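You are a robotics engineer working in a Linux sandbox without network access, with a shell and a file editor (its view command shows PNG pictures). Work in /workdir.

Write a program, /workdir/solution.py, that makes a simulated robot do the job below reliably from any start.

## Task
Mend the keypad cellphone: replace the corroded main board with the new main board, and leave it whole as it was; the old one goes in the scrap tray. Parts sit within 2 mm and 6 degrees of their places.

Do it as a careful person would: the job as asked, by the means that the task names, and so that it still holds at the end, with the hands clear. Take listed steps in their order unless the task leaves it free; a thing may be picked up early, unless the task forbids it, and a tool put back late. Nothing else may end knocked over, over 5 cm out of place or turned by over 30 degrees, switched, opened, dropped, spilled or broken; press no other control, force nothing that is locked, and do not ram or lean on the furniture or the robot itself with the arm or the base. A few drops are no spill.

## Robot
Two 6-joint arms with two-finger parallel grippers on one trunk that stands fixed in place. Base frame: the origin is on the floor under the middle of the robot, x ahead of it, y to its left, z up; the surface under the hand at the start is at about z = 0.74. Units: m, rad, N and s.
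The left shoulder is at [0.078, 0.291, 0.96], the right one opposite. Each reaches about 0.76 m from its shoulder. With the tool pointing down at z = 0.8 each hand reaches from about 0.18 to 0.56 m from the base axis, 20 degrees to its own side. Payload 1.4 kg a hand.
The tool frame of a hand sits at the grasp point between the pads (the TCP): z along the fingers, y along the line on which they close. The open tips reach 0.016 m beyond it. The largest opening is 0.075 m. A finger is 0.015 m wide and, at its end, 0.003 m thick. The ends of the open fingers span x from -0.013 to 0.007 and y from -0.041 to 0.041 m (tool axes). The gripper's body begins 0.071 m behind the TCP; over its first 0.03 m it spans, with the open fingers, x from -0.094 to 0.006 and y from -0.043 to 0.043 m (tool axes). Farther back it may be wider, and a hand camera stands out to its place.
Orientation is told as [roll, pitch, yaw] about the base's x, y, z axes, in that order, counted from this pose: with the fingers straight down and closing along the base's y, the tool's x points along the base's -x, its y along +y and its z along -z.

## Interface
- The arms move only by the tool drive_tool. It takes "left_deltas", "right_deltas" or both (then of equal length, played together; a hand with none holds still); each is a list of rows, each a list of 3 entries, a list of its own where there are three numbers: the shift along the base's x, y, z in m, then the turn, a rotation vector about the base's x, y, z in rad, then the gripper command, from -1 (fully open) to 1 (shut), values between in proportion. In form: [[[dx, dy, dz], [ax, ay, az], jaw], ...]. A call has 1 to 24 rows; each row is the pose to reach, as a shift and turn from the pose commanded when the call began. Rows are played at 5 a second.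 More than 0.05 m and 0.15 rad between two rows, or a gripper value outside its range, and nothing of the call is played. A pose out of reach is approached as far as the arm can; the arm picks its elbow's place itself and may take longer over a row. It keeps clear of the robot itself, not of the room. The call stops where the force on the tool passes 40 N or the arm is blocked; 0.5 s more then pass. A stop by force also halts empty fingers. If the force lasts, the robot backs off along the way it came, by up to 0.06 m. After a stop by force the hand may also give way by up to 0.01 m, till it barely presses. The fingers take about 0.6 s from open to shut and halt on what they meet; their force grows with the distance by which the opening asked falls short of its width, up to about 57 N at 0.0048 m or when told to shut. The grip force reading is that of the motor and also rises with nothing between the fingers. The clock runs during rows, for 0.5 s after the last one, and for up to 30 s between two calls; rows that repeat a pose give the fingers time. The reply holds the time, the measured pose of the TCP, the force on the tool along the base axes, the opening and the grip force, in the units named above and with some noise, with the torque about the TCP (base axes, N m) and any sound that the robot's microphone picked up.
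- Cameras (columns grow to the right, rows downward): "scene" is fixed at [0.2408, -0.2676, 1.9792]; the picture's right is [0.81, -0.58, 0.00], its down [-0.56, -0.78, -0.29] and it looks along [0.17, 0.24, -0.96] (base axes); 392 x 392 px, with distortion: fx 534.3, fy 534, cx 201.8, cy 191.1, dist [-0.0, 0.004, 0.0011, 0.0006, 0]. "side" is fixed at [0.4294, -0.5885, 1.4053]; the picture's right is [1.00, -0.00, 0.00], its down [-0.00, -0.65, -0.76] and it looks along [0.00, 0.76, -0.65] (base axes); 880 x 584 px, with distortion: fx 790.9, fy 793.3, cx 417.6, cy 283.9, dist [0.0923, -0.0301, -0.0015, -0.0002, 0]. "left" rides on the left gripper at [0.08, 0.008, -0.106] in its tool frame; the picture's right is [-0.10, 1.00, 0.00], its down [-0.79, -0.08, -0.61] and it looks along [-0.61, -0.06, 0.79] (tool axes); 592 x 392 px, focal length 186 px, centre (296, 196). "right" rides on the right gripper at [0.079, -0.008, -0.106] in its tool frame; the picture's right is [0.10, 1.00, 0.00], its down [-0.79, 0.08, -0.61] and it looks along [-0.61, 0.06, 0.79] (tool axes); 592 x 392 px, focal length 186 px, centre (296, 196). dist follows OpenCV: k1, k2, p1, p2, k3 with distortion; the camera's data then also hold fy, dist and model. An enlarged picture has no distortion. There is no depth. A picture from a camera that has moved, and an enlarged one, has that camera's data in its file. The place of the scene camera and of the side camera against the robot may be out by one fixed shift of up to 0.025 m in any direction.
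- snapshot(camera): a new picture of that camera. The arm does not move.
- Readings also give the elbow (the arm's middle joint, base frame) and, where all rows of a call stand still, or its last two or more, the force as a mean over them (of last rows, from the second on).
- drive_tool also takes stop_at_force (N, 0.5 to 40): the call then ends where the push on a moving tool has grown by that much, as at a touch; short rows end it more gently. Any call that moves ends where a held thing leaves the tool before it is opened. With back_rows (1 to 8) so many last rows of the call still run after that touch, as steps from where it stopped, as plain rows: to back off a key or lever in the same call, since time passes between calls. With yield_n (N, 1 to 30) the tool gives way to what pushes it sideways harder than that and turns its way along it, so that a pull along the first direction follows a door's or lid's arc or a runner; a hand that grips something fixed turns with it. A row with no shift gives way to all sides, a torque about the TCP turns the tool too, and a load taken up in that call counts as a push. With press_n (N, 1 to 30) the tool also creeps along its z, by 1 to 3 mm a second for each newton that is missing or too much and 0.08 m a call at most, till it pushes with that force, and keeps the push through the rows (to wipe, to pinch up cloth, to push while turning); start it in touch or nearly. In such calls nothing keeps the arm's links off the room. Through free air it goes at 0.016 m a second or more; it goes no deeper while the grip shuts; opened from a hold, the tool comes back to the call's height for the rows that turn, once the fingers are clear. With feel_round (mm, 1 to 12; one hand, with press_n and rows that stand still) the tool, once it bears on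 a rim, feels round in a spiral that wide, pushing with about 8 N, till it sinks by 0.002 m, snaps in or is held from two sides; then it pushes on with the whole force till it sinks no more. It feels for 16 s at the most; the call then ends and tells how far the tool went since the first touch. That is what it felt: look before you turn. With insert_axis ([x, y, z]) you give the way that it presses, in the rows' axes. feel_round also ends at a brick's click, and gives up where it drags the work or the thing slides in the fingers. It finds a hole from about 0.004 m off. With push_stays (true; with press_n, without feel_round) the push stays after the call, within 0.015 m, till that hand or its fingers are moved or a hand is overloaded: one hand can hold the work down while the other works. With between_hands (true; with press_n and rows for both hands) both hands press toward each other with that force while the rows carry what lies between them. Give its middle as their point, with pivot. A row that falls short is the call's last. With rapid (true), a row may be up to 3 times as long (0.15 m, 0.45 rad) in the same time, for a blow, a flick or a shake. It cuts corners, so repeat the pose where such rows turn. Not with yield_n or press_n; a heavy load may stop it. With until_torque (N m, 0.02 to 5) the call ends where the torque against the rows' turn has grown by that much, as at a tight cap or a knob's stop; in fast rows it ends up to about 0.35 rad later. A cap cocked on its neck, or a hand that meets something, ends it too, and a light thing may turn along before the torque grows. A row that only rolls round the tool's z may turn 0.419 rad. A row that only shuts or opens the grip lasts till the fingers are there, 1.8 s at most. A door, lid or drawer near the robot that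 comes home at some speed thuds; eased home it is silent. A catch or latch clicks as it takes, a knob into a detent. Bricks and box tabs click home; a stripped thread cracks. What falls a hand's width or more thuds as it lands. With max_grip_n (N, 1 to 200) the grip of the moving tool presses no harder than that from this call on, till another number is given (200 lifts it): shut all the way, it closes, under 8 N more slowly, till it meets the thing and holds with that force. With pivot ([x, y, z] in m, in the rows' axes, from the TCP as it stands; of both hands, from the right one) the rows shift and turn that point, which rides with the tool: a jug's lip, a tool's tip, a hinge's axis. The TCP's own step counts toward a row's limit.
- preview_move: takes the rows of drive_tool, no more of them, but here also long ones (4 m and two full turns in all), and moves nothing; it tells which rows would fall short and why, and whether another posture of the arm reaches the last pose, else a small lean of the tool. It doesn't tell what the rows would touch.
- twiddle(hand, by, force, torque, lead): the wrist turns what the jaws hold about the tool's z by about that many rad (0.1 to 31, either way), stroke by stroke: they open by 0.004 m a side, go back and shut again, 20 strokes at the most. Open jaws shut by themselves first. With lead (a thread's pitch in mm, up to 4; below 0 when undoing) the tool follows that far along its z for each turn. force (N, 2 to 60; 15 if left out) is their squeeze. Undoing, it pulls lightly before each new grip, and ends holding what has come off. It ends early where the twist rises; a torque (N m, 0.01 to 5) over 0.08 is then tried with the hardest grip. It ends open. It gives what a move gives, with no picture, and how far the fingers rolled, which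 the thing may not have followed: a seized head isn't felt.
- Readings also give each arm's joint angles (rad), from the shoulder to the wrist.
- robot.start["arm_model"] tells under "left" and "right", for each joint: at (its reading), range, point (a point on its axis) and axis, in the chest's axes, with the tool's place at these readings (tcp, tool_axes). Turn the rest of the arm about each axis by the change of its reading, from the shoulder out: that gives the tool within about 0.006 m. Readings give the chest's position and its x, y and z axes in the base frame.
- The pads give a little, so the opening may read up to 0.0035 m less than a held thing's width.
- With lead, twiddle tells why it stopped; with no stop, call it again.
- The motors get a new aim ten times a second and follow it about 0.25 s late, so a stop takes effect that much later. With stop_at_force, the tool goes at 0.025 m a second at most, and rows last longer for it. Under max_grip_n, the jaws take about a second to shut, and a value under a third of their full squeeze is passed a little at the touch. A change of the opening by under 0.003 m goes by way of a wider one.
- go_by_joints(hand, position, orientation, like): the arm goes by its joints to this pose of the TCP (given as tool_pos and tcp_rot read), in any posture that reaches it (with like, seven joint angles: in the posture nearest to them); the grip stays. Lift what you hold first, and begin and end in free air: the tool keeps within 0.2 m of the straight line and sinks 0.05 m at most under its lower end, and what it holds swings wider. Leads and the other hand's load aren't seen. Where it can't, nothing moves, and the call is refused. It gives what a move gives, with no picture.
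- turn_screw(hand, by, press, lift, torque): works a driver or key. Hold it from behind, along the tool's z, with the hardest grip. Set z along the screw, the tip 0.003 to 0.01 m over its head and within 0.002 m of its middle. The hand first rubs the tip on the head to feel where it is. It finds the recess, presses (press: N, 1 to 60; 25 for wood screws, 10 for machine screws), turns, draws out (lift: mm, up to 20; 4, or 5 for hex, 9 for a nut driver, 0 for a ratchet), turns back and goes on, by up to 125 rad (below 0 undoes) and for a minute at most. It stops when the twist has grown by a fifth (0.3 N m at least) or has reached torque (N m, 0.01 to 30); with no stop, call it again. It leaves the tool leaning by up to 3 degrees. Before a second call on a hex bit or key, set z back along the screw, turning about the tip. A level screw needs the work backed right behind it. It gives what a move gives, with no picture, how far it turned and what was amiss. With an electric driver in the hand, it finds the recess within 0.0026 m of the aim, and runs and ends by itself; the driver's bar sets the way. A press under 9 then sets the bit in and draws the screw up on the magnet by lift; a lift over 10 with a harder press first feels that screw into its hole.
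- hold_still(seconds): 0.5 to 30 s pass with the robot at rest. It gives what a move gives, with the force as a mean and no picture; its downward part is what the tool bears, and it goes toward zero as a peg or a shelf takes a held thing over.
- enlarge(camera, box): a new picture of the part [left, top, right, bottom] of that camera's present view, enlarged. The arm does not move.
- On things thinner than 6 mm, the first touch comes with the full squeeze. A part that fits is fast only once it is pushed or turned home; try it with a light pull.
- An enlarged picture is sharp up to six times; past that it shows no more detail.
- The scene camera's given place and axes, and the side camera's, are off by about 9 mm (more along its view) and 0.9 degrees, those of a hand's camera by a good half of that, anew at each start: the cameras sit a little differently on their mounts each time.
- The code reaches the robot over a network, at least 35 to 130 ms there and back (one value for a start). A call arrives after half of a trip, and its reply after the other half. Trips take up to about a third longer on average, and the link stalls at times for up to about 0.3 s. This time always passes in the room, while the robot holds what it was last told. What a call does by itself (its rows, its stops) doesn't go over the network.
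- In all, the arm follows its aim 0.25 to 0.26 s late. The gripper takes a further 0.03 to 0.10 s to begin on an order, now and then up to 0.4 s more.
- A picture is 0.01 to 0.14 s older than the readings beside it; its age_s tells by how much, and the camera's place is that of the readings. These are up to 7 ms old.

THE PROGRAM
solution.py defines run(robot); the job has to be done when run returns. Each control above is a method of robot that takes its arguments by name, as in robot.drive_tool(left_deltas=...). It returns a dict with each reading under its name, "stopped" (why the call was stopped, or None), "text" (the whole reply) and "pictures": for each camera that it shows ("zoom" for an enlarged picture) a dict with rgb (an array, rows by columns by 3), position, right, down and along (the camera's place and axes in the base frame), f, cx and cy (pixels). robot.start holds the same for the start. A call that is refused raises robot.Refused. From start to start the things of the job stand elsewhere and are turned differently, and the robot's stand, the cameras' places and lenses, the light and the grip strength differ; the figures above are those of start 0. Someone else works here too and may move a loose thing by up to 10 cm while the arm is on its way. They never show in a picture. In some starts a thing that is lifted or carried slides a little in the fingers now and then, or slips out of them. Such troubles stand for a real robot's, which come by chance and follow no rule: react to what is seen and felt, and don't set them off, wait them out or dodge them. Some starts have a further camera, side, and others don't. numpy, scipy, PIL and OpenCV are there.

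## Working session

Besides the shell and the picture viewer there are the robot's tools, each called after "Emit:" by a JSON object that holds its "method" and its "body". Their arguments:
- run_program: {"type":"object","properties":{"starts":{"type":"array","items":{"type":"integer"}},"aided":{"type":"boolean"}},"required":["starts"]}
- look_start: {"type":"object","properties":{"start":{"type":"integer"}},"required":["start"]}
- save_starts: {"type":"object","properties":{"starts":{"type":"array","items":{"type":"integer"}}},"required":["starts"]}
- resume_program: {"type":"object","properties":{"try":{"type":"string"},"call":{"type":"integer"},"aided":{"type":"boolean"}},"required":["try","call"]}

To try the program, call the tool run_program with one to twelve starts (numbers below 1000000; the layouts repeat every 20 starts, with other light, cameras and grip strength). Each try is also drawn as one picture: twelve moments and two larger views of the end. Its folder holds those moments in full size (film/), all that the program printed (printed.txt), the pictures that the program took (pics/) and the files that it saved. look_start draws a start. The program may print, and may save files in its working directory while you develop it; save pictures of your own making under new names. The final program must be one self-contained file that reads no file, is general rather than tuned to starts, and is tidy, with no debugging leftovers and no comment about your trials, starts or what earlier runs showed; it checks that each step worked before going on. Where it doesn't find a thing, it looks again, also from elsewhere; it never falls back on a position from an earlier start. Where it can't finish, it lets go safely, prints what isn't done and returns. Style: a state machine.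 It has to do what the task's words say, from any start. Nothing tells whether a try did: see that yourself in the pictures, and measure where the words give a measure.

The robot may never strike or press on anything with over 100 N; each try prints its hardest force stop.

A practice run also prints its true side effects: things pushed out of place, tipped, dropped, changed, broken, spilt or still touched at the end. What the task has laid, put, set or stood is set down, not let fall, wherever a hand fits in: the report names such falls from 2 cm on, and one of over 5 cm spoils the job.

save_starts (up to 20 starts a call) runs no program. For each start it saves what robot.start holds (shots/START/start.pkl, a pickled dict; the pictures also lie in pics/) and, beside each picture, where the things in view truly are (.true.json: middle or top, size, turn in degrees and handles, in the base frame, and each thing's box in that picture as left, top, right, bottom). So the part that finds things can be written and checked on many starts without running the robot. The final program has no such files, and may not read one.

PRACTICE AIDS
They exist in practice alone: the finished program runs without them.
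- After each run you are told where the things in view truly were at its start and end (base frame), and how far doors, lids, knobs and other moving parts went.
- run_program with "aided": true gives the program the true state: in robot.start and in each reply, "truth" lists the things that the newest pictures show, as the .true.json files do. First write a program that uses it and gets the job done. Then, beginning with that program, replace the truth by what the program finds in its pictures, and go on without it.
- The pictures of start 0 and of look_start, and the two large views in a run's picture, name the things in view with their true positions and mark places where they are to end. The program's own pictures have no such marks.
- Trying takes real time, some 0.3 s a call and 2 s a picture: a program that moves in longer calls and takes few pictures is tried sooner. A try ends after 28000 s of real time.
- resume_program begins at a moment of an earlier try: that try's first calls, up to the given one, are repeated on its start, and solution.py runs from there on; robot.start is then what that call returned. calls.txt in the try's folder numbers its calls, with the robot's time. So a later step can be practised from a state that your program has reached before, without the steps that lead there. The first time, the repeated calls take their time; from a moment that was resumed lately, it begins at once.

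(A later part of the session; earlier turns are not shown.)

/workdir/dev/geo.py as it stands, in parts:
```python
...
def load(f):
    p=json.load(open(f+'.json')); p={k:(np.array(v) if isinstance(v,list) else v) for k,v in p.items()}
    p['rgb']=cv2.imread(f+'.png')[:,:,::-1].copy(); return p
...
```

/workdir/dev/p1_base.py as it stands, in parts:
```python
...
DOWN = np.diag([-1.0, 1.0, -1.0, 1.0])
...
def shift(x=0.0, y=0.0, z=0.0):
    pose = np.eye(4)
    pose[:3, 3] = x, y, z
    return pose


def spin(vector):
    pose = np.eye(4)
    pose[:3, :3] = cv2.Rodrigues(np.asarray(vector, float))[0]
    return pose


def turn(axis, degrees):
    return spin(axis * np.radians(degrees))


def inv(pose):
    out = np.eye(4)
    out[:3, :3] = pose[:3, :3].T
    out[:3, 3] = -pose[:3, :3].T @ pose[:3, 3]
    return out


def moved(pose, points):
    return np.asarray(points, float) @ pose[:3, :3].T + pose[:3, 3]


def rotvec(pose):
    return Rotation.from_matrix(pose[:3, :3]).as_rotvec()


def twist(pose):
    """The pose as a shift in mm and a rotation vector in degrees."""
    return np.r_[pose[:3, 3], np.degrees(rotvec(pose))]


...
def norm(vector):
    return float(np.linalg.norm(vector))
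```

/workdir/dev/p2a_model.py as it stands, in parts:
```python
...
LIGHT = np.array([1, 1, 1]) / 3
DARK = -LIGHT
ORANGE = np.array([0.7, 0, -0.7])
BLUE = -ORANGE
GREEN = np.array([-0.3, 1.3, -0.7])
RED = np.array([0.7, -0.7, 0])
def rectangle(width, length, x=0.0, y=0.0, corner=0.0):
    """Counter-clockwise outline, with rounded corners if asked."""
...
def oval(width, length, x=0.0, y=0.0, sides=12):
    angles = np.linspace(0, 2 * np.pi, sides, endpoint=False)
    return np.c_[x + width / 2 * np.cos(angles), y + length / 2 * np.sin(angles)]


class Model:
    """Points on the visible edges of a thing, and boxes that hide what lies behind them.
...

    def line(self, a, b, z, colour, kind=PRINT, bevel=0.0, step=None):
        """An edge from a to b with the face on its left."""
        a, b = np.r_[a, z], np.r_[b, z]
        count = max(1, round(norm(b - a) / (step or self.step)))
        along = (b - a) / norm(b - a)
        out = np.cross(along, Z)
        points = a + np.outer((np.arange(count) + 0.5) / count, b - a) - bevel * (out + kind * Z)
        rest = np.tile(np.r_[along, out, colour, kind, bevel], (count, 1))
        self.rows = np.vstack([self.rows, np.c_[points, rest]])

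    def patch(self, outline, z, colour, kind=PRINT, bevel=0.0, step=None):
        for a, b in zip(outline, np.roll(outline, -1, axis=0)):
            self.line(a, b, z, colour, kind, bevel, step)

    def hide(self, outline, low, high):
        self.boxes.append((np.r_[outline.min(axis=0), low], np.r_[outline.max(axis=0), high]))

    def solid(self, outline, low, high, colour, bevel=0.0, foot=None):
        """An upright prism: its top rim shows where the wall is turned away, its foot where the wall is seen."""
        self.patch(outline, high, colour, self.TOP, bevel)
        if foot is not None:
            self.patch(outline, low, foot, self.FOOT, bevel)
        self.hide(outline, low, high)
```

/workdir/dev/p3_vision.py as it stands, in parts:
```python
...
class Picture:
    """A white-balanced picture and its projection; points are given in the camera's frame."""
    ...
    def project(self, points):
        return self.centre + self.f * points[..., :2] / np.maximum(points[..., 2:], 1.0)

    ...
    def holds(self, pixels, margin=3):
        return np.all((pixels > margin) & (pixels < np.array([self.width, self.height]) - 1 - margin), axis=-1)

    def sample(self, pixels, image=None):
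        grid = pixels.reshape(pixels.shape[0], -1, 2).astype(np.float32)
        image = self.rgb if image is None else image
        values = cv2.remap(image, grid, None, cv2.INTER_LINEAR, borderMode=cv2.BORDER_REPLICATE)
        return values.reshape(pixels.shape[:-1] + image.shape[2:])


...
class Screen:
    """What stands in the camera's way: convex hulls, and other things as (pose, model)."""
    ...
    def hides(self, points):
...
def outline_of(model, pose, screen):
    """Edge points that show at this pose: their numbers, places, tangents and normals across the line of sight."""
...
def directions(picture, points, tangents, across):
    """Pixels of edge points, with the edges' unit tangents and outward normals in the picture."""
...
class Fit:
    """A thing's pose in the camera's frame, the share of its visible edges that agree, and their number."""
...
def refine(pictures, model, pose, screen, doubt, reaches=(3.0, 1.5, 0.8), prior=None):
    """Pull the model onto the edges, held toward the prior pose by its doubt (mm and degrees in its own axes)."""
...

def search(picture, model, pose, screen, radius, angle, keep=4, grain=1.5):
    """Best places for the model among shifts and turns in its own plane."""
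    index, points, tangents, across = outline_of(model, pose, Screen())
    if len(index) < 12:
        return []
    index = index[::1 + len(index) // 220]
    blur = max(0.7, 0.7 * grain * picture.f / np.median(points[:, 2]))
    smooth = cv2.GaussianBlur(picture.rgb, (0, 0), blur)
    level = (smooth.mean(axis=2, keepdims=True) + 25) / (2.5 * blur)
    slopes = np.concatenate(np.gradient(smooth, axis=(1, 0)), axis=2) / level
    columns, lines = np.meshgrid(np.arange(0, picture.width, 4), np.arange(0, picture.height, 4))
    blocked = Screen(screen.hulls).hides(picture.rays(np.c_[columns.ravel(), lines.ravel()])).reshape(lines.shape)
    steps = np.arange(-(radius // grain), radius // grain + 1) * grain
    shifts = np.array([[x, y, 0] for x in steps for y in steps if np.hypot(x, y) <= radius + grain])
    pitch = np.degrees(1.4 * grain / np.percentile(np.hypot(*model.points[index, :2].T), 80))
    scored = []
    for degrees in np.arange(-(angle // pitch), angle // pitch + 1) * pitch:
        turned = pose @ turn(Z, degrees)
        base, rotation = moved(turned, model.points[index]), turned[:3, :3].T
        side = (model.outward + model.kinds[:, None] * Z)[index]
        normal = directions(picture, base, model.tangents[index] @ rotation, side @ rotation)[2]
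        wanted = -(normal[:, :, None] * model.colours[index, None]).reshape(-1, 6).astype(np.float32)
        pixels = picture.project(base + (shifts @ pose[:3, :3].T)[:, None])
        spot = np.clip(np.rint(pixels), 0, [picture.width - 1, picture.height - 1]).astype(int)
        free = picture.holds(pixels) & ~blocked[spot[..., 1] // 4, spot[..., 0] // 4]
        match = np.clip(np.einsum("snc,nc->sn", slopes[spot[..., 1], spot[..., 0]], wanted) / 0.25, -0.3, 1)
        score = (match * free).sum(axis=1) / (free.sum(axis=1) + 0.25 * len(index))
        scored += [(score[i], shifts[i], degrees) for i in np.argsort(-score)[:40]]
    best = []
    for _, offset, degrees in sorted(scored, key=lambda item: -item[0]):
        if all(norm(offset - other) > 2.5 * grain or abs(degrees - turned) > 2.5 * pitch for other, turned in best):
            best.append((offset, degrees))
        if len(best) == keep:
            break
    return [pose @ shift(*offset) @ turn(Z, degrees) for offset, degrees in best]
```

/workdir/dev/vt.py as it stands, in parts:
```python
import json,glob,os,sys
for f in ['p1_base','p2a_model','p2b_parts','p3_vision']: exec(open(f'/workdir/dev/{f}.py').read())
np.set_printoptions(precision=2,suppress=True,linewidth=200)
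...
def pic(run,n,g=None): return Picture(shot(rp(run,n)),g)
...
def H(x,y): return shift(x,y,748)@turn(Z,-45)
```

```bash
cd /workdir/dev; python3 - <<'E'
s=open('p2a_model.py').read()
a=s.index('    def line(self'); b=s.index('    def patch(self')
s=s[:a]+'''    def edge(self, a, b, out, colour, kind=PRINT, bevel=0.0, step=None):
        a, b = np.array(a, float), np.array(b, float)
        count = max(1, round(norm(b - a) / (step or self.step)))
        points = a + np.outer((np.arange(count) + 0.5) / count, b - a) - bevel * (out + kind * Z)
        rest = np.tile(np.r_[(b - a) / norm(b - a), out, colour, kind, bevel], (count, 1))
        self.rows = np.vstack([self.rows, np.c_[points, rest]])

    def path(self, corners, z, colour, kind=PRINT, bevel=0.0, step=None):
        """Level edges through the corners, with the face on their left."""
        corners = np.c_[corners, np.full(len(corners), z)]
        for a, b in zip(corners, corners[1:]):
            self.edge(a, b, np.cross(b - a, Z) / norm(b - a), colour, kind, bevel, step)

'''+s[b:]
s=s.replace('''        for a, b in zip(outline, np.roll(outline, -1, axis=0)):
            self.line(a, b, z, colour, kind, bevel, step)
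''','''        self.path(np.vstack([outline, outline[:1]]), z, colour, kind, bevel, step)
''')
open('p2a_model.py','w').write(s)
s=open('p3_vision.py').read()
a=s.index('def search(')
s=s[:a]+'''def search(picture, model, pose, screen, radius, angle, keep=4, grain=1.5):
    """Best places for the model among shifts and turns in its own plane, as (score, pose)."""
    level = np.median(model.points[:, 2])
    eye = inv(pose)[:3, 3]
    index = outline_of(model, pose, Screen())[0] if angle < 45 else np.flatnonzero(model.kinds >= 0)
    index = index[np.hypot(*model.points[index, :2].T) < norm(model.size)]
    index = index[::1 + len(index) // 260]
    if len(index) < 12 or eye[2] < model.size[2] + 3:
        return []
    span, pad = int(radius / grain), int(0.75 * norm(model.size) / grain)
    ticks = np.arange(-span - pad, span + pad + 1) * grain
    fine = np.repeat(ticks, 2) + np.tile([-0.25, 0.25], len(ticks)) * grain
    ground = moved(pose, np.dstack([*np.meshgrid(fine, fine), np.full((len(fine),) * 2, level)]))
    blur = max(0.3, 0.2 * grain * picture.f / norm(eye))
    plan = picture.sample(picture.project(ground), cv2.GaussianBlur(picture.rgb, (0, 0), blur))
    plan = cv2.GaussianBlur(cv2.resize(plan, (len(ticks),) * 2, interpolation=cv2.INTER_AREA), (0, 0), 0.7)
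    ground = ground[::2, ::2].reshape(-1, 3)
    free = picture.holds(picture.project(ground)) & (ground[:, 2] > 25)
    free[free] = ~screen.hides(ground[free])
    free = free.reshape(plan.shape[:2]).astype(np.float32)
    slopes = [slope / (plan.mean(axis=2, keepdims=True) + 25) for slope in np.gradient(plan, axis=(1, 0))]
    maps, scored = {}, []
    pitch = np.degrees(1.3 * grain / np.percentile(np.hypot(*model.points[index, :2].T), 80))
    for degrees in np.arange(-(angle // pitch), angle // pitch + 1) * pitch:
        points = moved(turn(Z, degrees), model.points[index])
        points = eye + (points - eye) * ((level - eye[2]) / (points[:, 2] - eye[2]))[:, None]
        cells = np.rint(points[:, :2] / grain).astype(int) + pad
        outward = moved(turn(Z, degrees), model.outward[index])
        sectors = np.rint(np.arctan2(outward[:, 1], outward[:, 0]) * 8 / np.pi).astype(int) % 16
        total, count = np.zeros((2, 2 * span + 1, 2 * span + 1), np.float32)
        for (x, y), sector, colour in zip(cells, sectors, model.colours[index]):
            if 0 <= x <= 2 * pad and 0 <= y <= 2 * pad:
                key = (sector, *colour)
                if key not in maps:
                    drop = -(slopes[0] * np.cos(sector * np.pi / 8) + slopes[1] * np.sin(sector * np.pi / 8))
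                    maps[key] = np.clip(drop @ colour / 0.08, -0.3, 1).astype(np.float32) * free
                window = np.s_[y:y + 2 * span + 1, x:x + 2 * span + 1]
                total += maps[key][window]
                count += free[window]
        score = total / (count + 0.25 * len(index))
        peaks = np.argwhere(score == cv2.dilate(score, np.ones((3, 3))))
        for y, x in peaks[np.argsort(-score[tuple(peaks.T)])[:keep]]:
            scored.append((float(score[y, x]), (np.array([x, y]) - span) * grain, degrees))
    best = []
    for score, offset, degrees in sorted(scored, key=lambda item: -item[0]):
        if all(norm(offset - other) > 2.5 * grain or abs(degrees - turned) > 3.5 * pitch for _, other, turned in best):
            best.append((score, offset, degrees))
        if len(best) == keep:
            break
    return [(score, pose @ shift(*offset) @ turn(Z, degrees)) for score, offset, degrees in best]


def locate(pictures, model, pose, screen, doubt, radius, angle, lifts=(0,), grain=1.5, keep=4):
    """Search round the pose, at several heights along the line of sight, and refine the best places."""
    eye = inv(pose)[:3, 3]
    found = []
    for lift in lifts:
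        found += search(pictures[0], model, pose @ shift(*eye * lift / norm(eye)), screen, radius, angle, keep, grain)
    fits = [refine(pictures, model, start, screen, doubt, (2 * grain, 1.5 * grain, 1.5, 0.8))
            for _, start in sorted(found, key=lambda item: -item[0])[:keep]]
    return max(fits, key=lambda fit: fit.support * fit.count ** 0.5, default=Fit(pose))

'''
open('p3_vision.py','w').write(s)
E
cat > p2b_parts.py <<'E'

def bench_model(P):
    """The holder with the front shell in it, the rests beside it and the board that they stand on."""
    model = Model("phone holder", (100, 170, 24), 4.0)
    model.solid(rectangle(P['hw'], P['hl'], corner=P['hc']), 0, P['hz'], DARK, P['hb'], DARK)
    for end in (1, -1):
        x, y, y0, y1, x0 = P['bx'], P['by'], P['by0'], P['by1'], P['bx0']
        outer = end * np.array([[x0, y0], [x, y0], [x, y], [-x, y], [-x, y0], [-x0, y0]])
        model.path(outer, P['bz'], LIGHT, Model.TOP, P['bb'], step=3)
        model.hide(rectangle(2 * x, y - y1, y=end * (y + y1) / 2), 0, P['bz'])
        model.solid(rectangle(P['rw'], P['rl'], P['rx'], end * P['ry']), 0, 8, DARK, 0.6, DARK)
    model.hide(rectangle(54, 126), 0, 24)
    model.path(np.array([[330, -100], [330, 115], [-330, 115], [-330, -100]]), 0, ORANGE, step=12)
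    return model


def cover_model(P):
    model = Model("back cover", (54, 126, 15), 3.0)
    model.solid(rectangle(P['cw'], P['cl'], corner=P['cc']), 0, 15, ORANGE, P['cb'], ORANGE)
    for groove in range(9):
        y = P['gy'] - P['gp'] * groove
        model.path(np.array([[17, y + P['gw']], [-17, y + P['gw']]]), 15, -ORANGE, step=8)
        model.path(np.array([[-17, y - P['gw']], [17, y - P['gw']]]), 15, -ORANGE, step=8)
    model.patch(rectangle(P['sw'], P['sl'], y=P['sy']), 15, -ORANGE, step=2)
    return model


def frame_model(P):
    """The inner frame with the battery and the loudspeaker in their bays."""
    model = Model("inner frame", (47, 119, 11), 3.0)
    model.solid(rectangle(P['fw'], P['fl']), 0, P['fz'], LIGHT, 0.3)
    for side in (1, -1):
        model.hide(rectangle(9.5, 24, side * 18.75, 18), 0, 8.7)
    for x, y in PINS:
        model.patch(oval(P['fh'], P['fh'], x * P['px'] / 17.5, P['py'] if x else P['py0'], 8), P['fz'], DARK)
    model.solid(rectangle(P['aw'], P['al'], y=P['ay'], corner=1.5), 2, P['az'], LIGHT, 0.5)
    model.patch(rectangle(P['lw'], P['ll'], y=P['ly']), P['az'], DARK, step=2)
    model.patch(rectangle(P['lw'], P['ml'], y=P['my']), P['az'], RED, step=2)
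    model.solid(rectangle(P['kw'], P['kl'], y=P['ky'], corner=2), 2, P['kz'], DARK, 0.5)
    model.patch(oval(P['ow'], P['ol'], y=P['ky'], sides=20), P['kz'], LIGHT)
    return model


def board_model(P, name, colour, can):
    model = Model(name, (45, 117, 8), 3.0)
    model.solid(rectangle(P['dw'], P['dl']), 0, P['dz'], colour, 0.1, colour)
    for x, y in PINS:
        model.patch(oval(P['dh'], P['dh'], x * P['px'] / 17.5, P['py'] if x else P['py0'], 8), P['dz'], -colour)
    for side in (1, -1):
        model.patch(rectangle(P['pw'], P['pl'], side * P['ppx'], P['ppy']), P['dz'], LIGHT)
    model.patch(rectangle(P['iw'], P['il'], y=P['iy']), P['dz'], -colour)
    model.patch(rectangle(P['nw'], P['nl'], y=P['ny']), P['nz'], can, step=2)
    model.hide(rectangle(26, 20, y=18), 0, 8)
    return model


def tray_model(P):
    model = Model("scrap tray", (100, 165, 25), 6.0)
    model.patch(rectangle(P['tw'], P['tl'], corner=P['tc']), 25, RED, Model.TOP, 1.0)
    model.patch(rectangle(P['tw'], P['tl'], corner=P['tc']), 0, RED, Model.FOOT, 1.0)
    model.hide(rectangle(100, 165), 0, 4)
    for side in (1, -1):
        model.hide(rectangle(3, 165, x=side * 48.5), 0, 25)
        model.hide(rectangle(100, 3, y=side * 81), 0, 25)
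    return model


def finger_model(opening, P):
    """The outline of the fingertips as the hand's camera sees it, in the tool's frame."""
    model = Model("fingers", (20, 20, 20), 1.0)
    for side in (1, -1):
        def at(x, y, z):
            return x, side * (opening / 2 + y), z
        model.edge(at(4.7, 0, 16), at(P['Bx'], 0, P['Bz']), -side * Y, DARK)
        model.edge(at(P['Bx'], 0, P['Bz']), at(P['Fx'], 0, 1.6), -side * Y, DARK, step=1.5)
        model.edge(at(4.7, 0.3, P['Tz']), at(4.7, 2.4, P['Tz']), Z, DARK, step=0.3)
        model.edge(at(5, P['Cy'], 15), at(5.3, P['Dy'], -10), side * Y, DARK, step=1.5)
        model.edge(at(5.3, P['D2'], -14), at(5.3, P['Ey'], -30), side * Y, DARK, step=1.5)
    return model


PINS = np.array([[17.5, 53.0], [-17.5, 53.0], [0.0, -54.0]])
PAR = dict(hw=100, hl=170, hc=8, hz=9, hb=0.8, bx=31.5, by=73.6, by0=51, by1=63.6, bx0=28, bz=21, bb=0.5, rw=22, rl=6.5, rx=-110, ry=34,
           cw=54, cl=126, cc=7, cb=0.6, gy=0.3, gp=5.5, gw=0.8, sw=18, sl=15, sy=30.5,
           fw=47, fl=119, fz=2.2, fh=4.8, px=17.5, py=53, py0=-54, aw=34, al=50, ay=-22.5, az=9.7, lw=31, ll=9.2, ly=-3.7, ml=4.6, my=-44,
           kw=22, kl=16, ky=45.3, kz=10.7, ow=17, ol=12,
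           dw=45, dl=117, dz=1.3, dh=4.8, pw=15.1, pl=21.6, ppx=8.85, ppy=-18.5, iw=17.6, il=8.8, iy=-39.4, nw=26, nl=20, ny=18, nz=8,
           tw=100, tl=165, tc=8,
           Bx=-4.7, Bz=14.9, Fx=-16, Tz=16, Cy=3.1, Dy=7.7, D2=9, Ey=15.8)
BENCH, COVER, FRAME, TRAY = bench_model(PAR), cover_model(PAR), frame_model(PAR), tray_model(PAR)
OLD = board_model(PAR, "corroded main board", GREEN, RED)
NEW = board_model(PAR, "new main board", BLUE, LIGHT)

E
cat > p4_arm.py <<'E'

# ---------------------------------------------------------------- arms

class Trouble(Exception):
    """A step did not work."""


class Arm:
    """Kinematics of one arm in the base frame."""
    JOINTS = [0, 1, 3, 4, 5, 6]

    def __init__(self, start, side):
        model = start["arm_model"][side]
        chest = shift(*np.array(start["chest position"]) * 1000)
        chest[:3, :3] = np.array(start["chest axes"]).T
        self.rest = np.array(model["at"])[self.JOINTS]
        self.low, self.high = np.array(model["range"])[self.JOINTS].T
        self.points = moved(chest, np.array(model["point"])[self.JOINTS] * 1000)
        self.axes = np.array(model["axis"])[self.JOINTS] @ chest[:3, :3].T
        self.axes /= np.linalg.norm(self.axes, axis=1, keepdims=True)
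        tool = shift(*np.array(model["tcp"]) * 1000)
        tool[:3, :3] = Rotation.from_matrix(np.array(model["tool_axes"]).T).as_matrix()
        self.tool = chest @ tool

    def forward(self, angles):
        """The tool's pose and its Jacobian."""
        chain, points, axes = np.eye(4), [], []
        for point, axis, angle in zip(self.points, self.axes, angles - self.rest):
            points.append(moved(chain, point))
            axes.append(chain[:3, :3] @ axis)
            chain = chain @ shift(*point) @ spin(axis * angle) @ shift(*-point)
        pose = chain @ self.tool
        return pose, np.c_[np.cross(axes, pose[:3, 3] - np.array(points)), axes].T

    def room(self, pose):
        """How far in rad the joints stay from their ends and the elbow from straight; below 0 if out of reach."""
        angles, scale = self.rest.copy(), np.r_[1, 1, 1, 300, 300, 300]
        for _ in range(40):
            now, jacobian = self.forward(angles)
            error = gap(now, pose) * scale
            if norm(error) < 0.5:
                return float(min(*(angles - self.low), *(self.high - angles), (angles[2] - 0.4) / 3))
            jacobian = jacobian * scale[:, None]
            step = np.linalg.solve(jacobian.T @ jacobian + 100 * np.eye(6), jacobian.T @ error)
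            angles = np.clip(angles + step / max(1, norm(step) / 0.4), self.low, self.high)
            angles[2] = max(angles[2], 0.3)
        return -1.0


def gap(now, goal):
    """Shift and rotation vector (rad) from one pose to another, along the axes that both are given in."""
    return np.r_[goal[:3, 3] - now[:3, 3], rotvec(goal @ inv(now))]


class Hand:
    """One hand with its camera. Poses are those of the tool in the bench frame, as corrected by the camera."""
    SLACK = np.array([0.003, 0.007, 0.006, 0.006, 0.0035, 0.0035])
    FINGER = np.array([[8, -1.5, 18], [8, 5, 18], [-7, -1.5, 17], [-18, -1.5, 2], [8, 10, -11], [-50, -1.5, -50],
                       [15, -1.5, -60], [15, 32, -60]])
    BODY = np.array([[x, y, z] for x in (10, -95) for y in (-75, 75) for z in (-58, -105)])

    def __init__(self, robot, side):
        self.robot, self.side, self.reply = robot, side, robot.start
        self.arm = Arm(robot.start, side)
        self.first = Picture(robot.start["pictures"][side])
        self.mount = inv(self.reading()) @ self.first.pose
        self.calibrated = False
        self.bench, self.offset, self.lean = np.eye(4), np.zeros(3), np.eye(4)
        self.lag, self.jaw, self.sounds = np.zeros(6), -1.0, ""

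    def reading(self):
        pose = shift(*np.array(self.reply[self.side + "_tool_pos"]) * 1000)
        pose[:3, :3] = Rotation.from_euler("xyz", self.reply[self.side + "_tcp_rot"]).as_matrix()
        return pose @ DOWN

    @property
    def opening(self):
        return self.reply[self.side + "_grip_width"] * 1000

    @property
    def pose(self):
        read = inv(self.bench) @ self.reading()
        pose = self.lean @ read
        pose[:3, 3] = read[:3, 3] + self.offset
        return pose

    @property
    def eye(self):
        return self.pose @ self.mount

    def as_read(self, pose):
        """What the readings will say when the tool is at this pose."""
        read = inv(self.lean) @ pose
        read[:3, 3] = pose[:3, 3] - self.offset
        return self.bench @ read

    def correct(self, eye):
        """Take this as the camera's true pose."""
        pose, read = eye @ inv(self.mount), inv(self.bench) @ self.reading()
        self.offset = pose[:3, 3] - read[:3, 3]
        self.lean = spin(rotvec(pose @ inv(read)))

    def room(self, pose):
        return self.arm.room(self.as_read(pose))

    def jacobian(self):
        return self.arm.forward(np.array(self.reply[self.side + "_joint angles"])[Arm.JOINTS])[1]

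    def drive(self, change, stride=25.0, hold=0, **options):
        """Move the commanded pose by a shift and turn in base axes; tells whether the move ran to its end."""
        count = int(max(1, np.ceil(norm(change[:3]) / stride), np.ceil(norm(change[3:]) / 0.1)))
        calls = int(np.ceil(count / (24 - hold)))
        count = int(np.ceil(count / calls))
        rows = [[(change[:3] * part / 1000).tolist(), (change[3:] * part).tolist(), self.jaw]
                for part in np.arange(1, count + 1) / (count * calls)]
        before = self.reading()
        for _ in range(calls):
            self.reply = self.robot.drive_tool(**{self.side + "_deltas": rows + rows[-1:] * hold}, **options)
            self.sounds += " ".join(line for line in self.reply["text"].splitlines() if line.startswith("heard"))
            if self.reply["stopped"]:
                self.lag = np.zeros(6)
                return False
        self.lag += change - gap(before, self.reading())
        return True

    def step(self, goal, **options):
        """One move toward a pose, with the lead that the joints' friction needs."""
        error, jacobian = gap(self.reading(), self.as_read(goal)), self.jacobian()
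        needed, lag = (np.linalg.lstsq(jacobian, vector, rcond=None)[0] for vector in (error, self.lag))
        self.lag = jacobian @ np.clip(lag, -self.SLACK, self.SLACK)
        lead = KAPPA * self.SLACK * np.clip(needed / 0.003, -1, 1) if norm(error[:3]) < 40 else np.zeros(6)
        return self.drive(error + jacobian @ lead - self.lag, **options)

    def off(self, goal):
        """Distance from a pose across the bench, in height and in degrees."""
        error = gap(self.pose, goal)
        return np.array([norm(error[:2]), abs(error[2]), np.degrees(norm(error[3:]))])

    def go(self, goal, within=(5, 5, 2), tries=4, **options):
        for _ in range(tries):
            if (self.off(goal) < within).all():
                break
            self.step(goal, **options)
        return bool((self.off(goal) < within).all())

    def push(self, depth, stride=2.0, **options):
        """Move the commanded pose straight down; the soft arm then presses on what stops it."""
        return self.drive(np.r_[-depth * self.bench[:3, 2], 0, 0, 0], stride, **options)

    def set_jaw(self, opening, **options):
        self.jaw = float(np.clip(1 - opening / 37.5, -1, 1))
        self.drive(np.zeros(6), **options)

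    def fingers(self):
        """Convex hulls of the gripper in the camera's frame."""
        hulls = [(self.FINGER + [0, self.opening / 2, 0]) * [1, side, 1] for side in (1, -1)] + [self.BODY]
        return [moved(inv(self.mount), hull) for hull in hulls]

    def snapshot(self):
        return Picture(self.robot.snapshot(camera=self.side)["pictures"][self.side], self.first.gains)

    def close_up(self, points):
        """An enlarged picture that holds these points of the bench frame."""
        return enlarged(self.robot, self.side, self.first, moved(inv(self.eye), points))

    def calibrate(self):
        """Find where the camera really sits, from the open fingertips in its picture."""
        self.set_jaw(75)
        model, guess = finger_model(self.opening, PAR), inv(self.mount)
        tips = [[x, y, z] for x in (-20, 15) for y in (-58, 58) for z in (-20, 30)]
        picture = enlarged(self.robot, self.side, self.first, moved(guess, tips))
        fit = find_fingers(picture, model, guess)
        if fit.support > 0.75 and fit.count > 70:
            self.mount, self.calibrated = inv(fit.pose), True
        return self.calibrated


def find_fingers(picture, model, guess):
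    """Try the fingers' outline at all likely places of the camera and refine the best."""
    smooth = cv2.GaussianBlur(picture.rgb.mean(axis=2), (0, 0), 4)
    slopes = np.dstack(np.gradient(smooth, axis=(1, 0))) / (smooth[..., None] + 25)
    _, points, tangents, across = outline_of(model, guess, Screen())
    normal = directions(picture, points, tangents, across)[2]
    side, depth = np.arange(-14, 14.1, 1.0), np.arange(-27, 27.1, 3.0)
    shifts = np.stack(np.meshgrid(side, side, depth), axis=-1).reshape(-1, 3)
    match = np.sum(picture.sample(picture.project(points + shifts[:, None]), slopes) * normal, axis=2)
    best = shifts[np.argsort(-np.clip(match, -0.01, 0.03).sum(axis=1))[:4]]
    fits = [refine([picture], model, shift(*offset) @ guess, Screen(), (9, 9, 9, 0.2, 0.2, 0.2), (2, 1, 0.6))
            for offset in best]
    return max(fits, key=lambda fit: fit.count)


def enlarged(robot, camera, wide, points):
    """The part of a camera's view that holds these points of its own frame."""
    size = np.array([wide.width, wide.height])
    pixels = np.clip(wide.project(points), 0, size)
    half = size * np.clip(np.max(np.ptp(pixels, axis=0) / size), 1 / 6, 1) / 2
    middle = np.clip((pixels.min(axis=0) + pixels.max(axis=0)) / 2, half, size - half)
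    box = [int(edge) for edge in np.r_[middle - half, middle + half]]
    return Picture(robot.enlarge(camera=camera, box=box)["pictures"]["zoom"], wide.gains)

KAPPA = 0.7
E
cat > e9.py <<'E'
np.set_printoptions(precision=2,suppress=True,linewidth=200)
def run(robot):
    global KAPPA
    t={x['name']:x for x in robot.start['truth']}['front shell']['centre']
    L,R=Hand(robot,'left'),Hand(robot,'right')
    R.go(shift(270,-300,990)@DOWN,tries=1)
    for h in (L,R): h.bench=shift(t[0]*1000,t[1]*1000,748)@turn(Z,-45)
    base=shift(0,18,75)@turn(Z,90)@DOWN
    L.go(base)
    for h in (L,R):
        m=h.mount; print(h.side,h.calibrate(),h.mount[:3,3]-m[:3,3])
    L.snapshot()
    rng=np.random.default_rng(0)
    for KAPPA in (0.0,0.5,0.9):
        for k in range(5):
            g=shift(*rng.uniform(-2.5,2.5,2),-2*k)@base@turn(Z,rng.uniform(-1,1))
            s=''
            for i in range(5):
                L.step(g); o=L.off(g); s+=f'{o[0]:.1f}/{gap(g,L.pose)[2]:+.1f}/{o[2]:.1f}  '
            print(KAPPA,s)
E
cat > build.sh <<'E'
#!/bin/bash
cd /workdir/dev; cat p1_base.py p2a_model.py p2b_parts.py p3_vision.py p4_arm.py "$@" > ../solution.py
E
chmod +x build.sh; ./build.sh e9.py; sed -i "s/'p3_vision'\]/'p3_vision','p4_arm']/" vt.py
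cat > t5.py <<'E'
from vt import *
import pickle,time
for s in [2,12]:
    st=pickle.load(open(f'../shots/{s}/start.pkl','rb'))
    class R: start=st
    h=Hand(R,'left')
    for n,w in [(6,75),(8,49.8),(10,24.9)]:
        p=pic(f'011_start{s}',n); t=time.time()
        f=find_fingers(p,finger_model(w,PAR),inv(h.mount)); print(f.support,f.count,twist(inv(f.pose))-twist(h.mount),time.time()-t)
t=time.time();print(h.arm.room(shift(503,80,790)@turn(Z,45)@DOWN),h.arm.room(shift(603,80,790)@turn(Z,45)@DOWN),time.time()-t)
for run,n,P in [(3,5,H(503,80)),(5,5,H(432,80)),(9,79,H(432,80)),(9,75,H(432,80))]:
    p=pic(run,n); T=inv(p.pose)@P; t=time.time()
    f=locate([p],BENCH,T,Screen(),[10,10,10,4,4,4],50,8,(-20,0,20),2.5)
    print(f.support,f.count,twist(inv(T)@f.pose),time.time()-t)
E
python3 t5.py
```

```text
0.7875 63 [-5.67  6.06 12.11 -0.02 -0.05  0.03] 0.4584190845489502
0.7843137254901961 80 [-6.22  6.23 13.36  0.01 -0.11 -0.04] 0.40764617919921875
0.8508771929824561 97 [-5.71  6.42 12.72 -0.03 -0.16 -0.  ] 0.3938589096069336
0.8505747126436781 74 [-2.7  -4.59  8.96 -0.01 -0.02 -0.03] 0.4088869094848633
0.9357798165137615 102 [-2.75 -4.62  9.58 -0.04 -0.07 -0.04] 0.3857588768005371
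0.9122807017543859 104 [-2.55 -4.63  9.67 -0.08 -0.1  -0.03] 0.494246244430542
0.13758689482134542 -1.0 0.051801443099975586
0.8338557993730408 266 [  1.52 -11.8   14.7   -2.44  -2.45  -1.25] 0.43885040283203125
0.7193548387096774 223 [ 1.22  2.88 -5.46 -0.93  1.14  0.22] 0.42658162117004395
0.75 135 [ 1.86  0.74 -5.31 -0.93  1.44 -0.03] 0.39275574684143066
0.967741935483871 120 [-18.12 -14.63  11.     0.74   1.49   0.37] 0.4541592597961426
```

```bash
cd /workdir/dev; cat build.sh; cat p1_base.py p2a_model.py p2b_parts.py
```

```text
#!/bin/bash
cd /workdir/dev; cat p1_base.py p2a_model.py p2b_parts.py p3_vision.py p4_arm.py "$@" > ../solution.py
"""Replace the corroded main board of a keypad phone.

All lengths are in mm and all poses are 4 x 4 matrices. A part's own frame has x across the phone, y toward
its camera end and z up from the part's underside. Parts are located by fitting edge models to pictures of the
hand cameras, and the hands are steered by what those cameras see.
"""
import cv2
import numpy as np
from scipy.spatial.transform import Rotation

X, Y, Z = np.eye(3)
DOWN = np.diag([-1.0, 1.0, -1.0, 1.0])


# ---------------------------------------------------------------- poses

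def shift(x=0.0, y=0.0, z=0.0):
    pose = np.eye(4)
    pose[:3, 3] = x, y, z
    return pose


def spin(vector):
    pose = np.eye(4)
    pose[:3, :3] = cv2.Rodrigues(np.asarray(vector, float))[0]
    return pose


def turn(axis, degrees):
    return spin(axis * np.radians(degrees))


def inv(pose):
    out = np.eye(4)
    out[:3, :3] = pose[:3, :3].T
    out[:3, 3] = -pose[:3, :3].T @ pose[:3, 3]
    return out


def moved(pose, points):
    return np.asarray(points, float) @ pose[:3, :3].T + pose[:3, 3]


def rotvec(pose):
    return Rotation.from_matrix(pose[:3, :3]).as_rotvec()


def twist(pose):
    """The pose as a shift in mm and a rotation vector in degrees."""
    return np.r_[pose[:3, 3], np.degrees(rotvec(pose))]


def untwist(six):
    return shift(*six[:3]) @ spin(np.radians(six[3:]))


def heading(pose):
    return np.degrees(np.arctan2(pose[1, 0], pose[0, 0]))


def tilt(pose):
    return np.degrees(np.arccos(np.clip(pose[2, 2], -1, 1)))


def norm(vector):
    return float(np.linalg.norm(vector))


# ---------------------------------------------------------------- edge models

LIGHT = np.array([1, 1, 1]) / 3
DARK = -LIGHT
ORANGE = np.array([0.7, 0, -0.7])
BLUE = -ORANGE
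GREEN = np.array([-0.3, 1.3, -0.7])
RED = np.array([0.7, -0.7, 0])


def rectangle(width, length, x=0.0, y=0.0, corner=0.0):
    """Counter-clockwise outline, with rounded corners if asked."""
    points = []
    for quarter, (sx, sy) in enumerate([(1, 1), (-1, 1), (-1, -1), (1, -1)]):
        for angle in np.radians(90 * quarter + np.linspace(0, 90, 4 if corner else 1)):
            points.append([x + sx * (width / 2 - corner) + corner * np.cos(angle),
                           y + sy * (length / 2 - corner) + corner * np.sin(angle)])
    return np.array(points)


def oval(width, length, x=0.0, y=0.0, sides=12):
    angles = np.linspace(0, 2 * np.pi, sides, endpoint=False)
    return np.c_[x + width / 2 * np.cos(angles), y + length / 2 * np.sin(angles)]


class Model:
    """Points on the visible edges of a thing, and boxes that hide what lies behind them.

    Each point has its edge's direction, the direction out of the face, and the colour by which the face
    stands out from its surroundings.
    """
    PRINT, TOP, FOOT = 0, 1, -1

    def __init__(self, name, size, step):
        self.name, self.size, self.step = name, np.array(size, float), step
        self.rows, self.boxes = np.zeros((0, 14)), []

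    points = property(lambda self: self.rows[:, 0:3])
    tangents = property(lambda self: self.rows[:, 3:6])
    outward = property(lambda self: self.rows[:, 6:9])
    colours = property(lambda self: self.rows[:, 9:12])
    kinds = property(lambda self: self.rows[:, 12])
    bevels = property(lambda self: self.rows[:, 13])

    def edge(self, a, b, out, colour, kind=PRINT, bevel=0.0, step=None):
        a, b = np.array(a, float), np.array(b, float)
        count = max(1, round(norm(b - a) / (step or self.step)))
        points = a + np.outer((np.arange(count) + 0.5) / count, b - a) - bevel * (out + kind * Z)
        rest = np.tile(np.r_[(b - a) / norm(b - a), out, colour, kind, bevel], (count, 1))
        self.rows = np.vstack([self.rows, np.c_[points, rest]])

    def path(self, corners, z, colour, kind=PRINT, bevel=0.0, step=None):
        """Level edges through the corners, with the face on their left."""
        corners = np.c_[corners, np.full(len(corners), z)]
        for a, b in zip(corners, corners[1:]):
            self.edge(a, b, np.cross(b - a, Z) / norm(b - a), colour, kind, bevel, step)

    def patch(self, outline, z, colour, kind=PRINT, bevel=0.0, step=None):
        self.path(np.vstack([outline, outline[:1]]), z, colour, kind, bevel, step)

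    def hide(self, outline, low, high):
        self.boxes.append((np.r_[outline.min(axis=0), low], np.r_[outline.max(axis=0), high]))

    def solid(self, outline, low, high, colour, bevel=0.0, foot=None):
        """An upright prism: its top rim shows where the wall is turned away, its foot where the wall is seen."""
        self.patch(outline, high, colour, self.TOP, bevel)
        if foot is not None:
            self.patch(outline, low, foot, self.FOOT, bevel)
        self.hide(outline, low, high)


def bench_model(P):
    """The holder with the front shell in it, the rests beside it and the board that they stand on."""
    model = Model("phone holder", (100, 170, 24), 4.0)
    model.solid(rectangle(P['hw'], P['hl'], corner=P['hc']), 0, P['hz'], DARK, P['hb'], DARK)
    for end in (1, -1):
        x, y, y0, y1, x0 = P['bx'], P['by'], P['by0'], P['by1'], P['bx0']
        outer = end * np.array([[x0, y0], [x, y0], [x, y], [-x, y], [-x, y0], [-x0, y0]])
        model.path(outer, P['bz'], LIGHT, Model.TOP, P['bb'], step=3)
        model.hide(rectangle(2 * x, y - y1, y=end * (y + y1) / 2), 0, P['bz'])
        model.solid(rectangle(P['rw'], P['rl'], P['rx'], end * P['ry']), 0, 8, DARK, 0.6, DARK)
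    model.hide(rectangle(54, 126), 0, 24)
    model.path(np.array([[330, -100], [330, 115], [-330, 115], [-330, -100]]), 0, ORANGE, step=12)
    return model


def cover_model(P):
    model = Model("back cover", (54, 126, 15), 3.0)
    model.solid(rectangle(P['cw'], P['cl'], corner=P['cc']), 0, 15, ORANGE, P['cb'], ORANGE)
    for groove in range(9):
        y = P['gy'] - P['gp'] * groove
        model.path(np.array([[17, y + P['gw']], [-17, y + P['gw']]]), 15, -ORANGE, step=8)
        model.path(np.array([[-17, y - P['gw']], [17, y - P['gw']]]), 15, -ORANGE, step=8)
    model.patch(rectangle(P['sw'], P['sl'], y=P['sy']), 15, -ORANGE, step=2)
    return model


def frame_model(P):
    """The inner frame with the battery and the loudspeaker in their bays."""
    model = Model("inner frame", (47, 119, 11), 3.0)
    model.solid(rectangle(P['fw'], P['fl']), 0, P['fz'], LIGHT, 0.3)
    for side in (1, -1):
        model.hide(rectangle(9.5, 24, side * 18.75, 18), 0, 8.7)
    for x, y in PINS:
        model.patch(oval(P['fh'], P['fh'], x * P['px'] / 17.5, P['py'] if x else P['py0'], 8), P['fz'], DARK)
    model.solid(rectangle(P['aw'], P['al'], y=P['ay'], corner=1.5), 2, P['az'], LIGHT, 0.5)
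    model.patch(rectangle(P['lw'], P['ll'], y=P['ly']), P['az'], DARK, step=2)
    model.patch(rectangle(P['lw'], P['ml'], y=P['my']), P['az'], RED, step=2)
    model.solid(rectangle(P['kw'], P['kl'], y=P['ky'], corner=2), 2, P['kz'], DARK, 0.5)
    model.patch(oval(P['ow'], P['ol'], y=P['ky'], sides=20), P['kz'], LIGHT)
    return model


def board_model(P, name, colour, can):
    model = Model(name, (45, 117, 8), 3.0)
    model.solid(rectangle(P['dw'], P['dl']), 0, P['dz'], colour, 0.1, colour)
    for x, y in PINS:
        model.patch(oval(P['dh'], P['dh'], x * P['px'] / 17.5, P['py'] if x else P['py0'], 8), P['dz'], -colour)
    for side in (1, -1):
        model.patch(rectangle(P['pw'], P['pl'], side * P['ppx'], P['ppy']), P['dz'], LIGHT)
    model.patch(rectangle(P['iw'], P['il'], y=P['iy']), P['dz'], -colour)
    model.patch(rectangle(P['nw'], P['nl'], y=P['ny']), P['nz'], can, step=2)
    model.hide(rectangle(26, 20, y=18), 0, 8)
    return model


def tray_model(P):
    model = Model("scrap tray", (100, 165, 25), 6.0)
    model.patch(rectangle(P['tw'], P['tl'], corner=P['tc']), 25, RED, Model.TOP, 1.0)
    model.patch(rectangle(P['tw'], P['tl'], corner=P['tc']), 0, RED, Model.FOOT, 1.0)
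    model.hide(rectangle(100, 165), 0, 4)
    for side in (1, -1):
        model.hide(rectangle(3, 165, x=side * 48.5), 0, 25)
        model.hide(rectangle(100, 3, y=side * 81), 0, 25)
    return model


def finger_model(opening, P):
    """The outline of the fingertips as the hand's camera sees it, in the tool's frame."""
    model = Model("fingers", (20, 20, 20), 1.0)
    for side in (1, -1):
        def at(x, y, z):
            return x, side * (opening / 2 + y), z
        model.edge(at(4.7, 0, 16), at(P['Bx'], 0, P['Bz']), -side * Y, DARK)
        model.edge(at(P['Bx'], 0, P['Bz']), at(P['Fx'], 0, 1.6), -side * Y, DARK, step=1.5)
        model.edge(at(4.7, 0.3, P['Tz']), at(4.7, 2.4, P['Tz']), Z, DARK, step=0.3)
        model.edge(at(5, P['Cy'], 15), at(5.3, P['Dy'], -10), side * Y, DARK, step=1.5)
        model.edge(at(5.3, P['D2'], -14), at(5.3, P['Ey'], -30), side * Y, DARK, step=1.5)
    return model


PINS = np.array([[17.5, 53.0], [-17.5, 53.0], [0.0, -54.0]])
PAR = dict(hw=100, hl=170, hc=8, hz=9, hb=0.8, bx=31.5, by=73.6, by0=51, by1=63.6, bx0=28, bz=21, bb=0.5, rw=22, rl=6.5, rx=-110, ry=34,
           cw=54, cl=126, cc=7, cb=0.6, gy=0.3, gp=5.5, gw=0.8, sw=18, sl=15, sy=30.5,
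           fw=47, fl=119, fz=2.2, fh=4.8, px=17.5, py=53, py0=-54, aw=34, al=50, ay=-22.5, az=9.7, lw=31, ll=9.2, ly=-3.7, ml=4.6, my=-44,
           kw=22, kl=16, ky=45.3, kz=10.7, ow=17, ol=12,
           dw=45, dl=117, dz=1.3, dh=4.8, pw=15.1, pl=21.6, ppx=8.85, ppy=-18.5, iw=17.6, il=8.8, iy=-39.4, nw=26, nl=20, ny=18, nz=8,
           tw=100, tl=165, tc=8,
           Bx=-4.7, Bz=14.9, Fx=-16, Tz=16, Cy=3.1, Dy=7.7, D2=9, Ey=15.8)
BENCH, COVER, FRAME, TRAY = bench_model(PAR), cover_model(PAR), frame_model(PAR), tray_model(PAR)
OLD = board_model(PAR, "corroded main board", GREEN, RED)
NEW = board_model(PAR, "new main board", BLUE, LIGHT)
```

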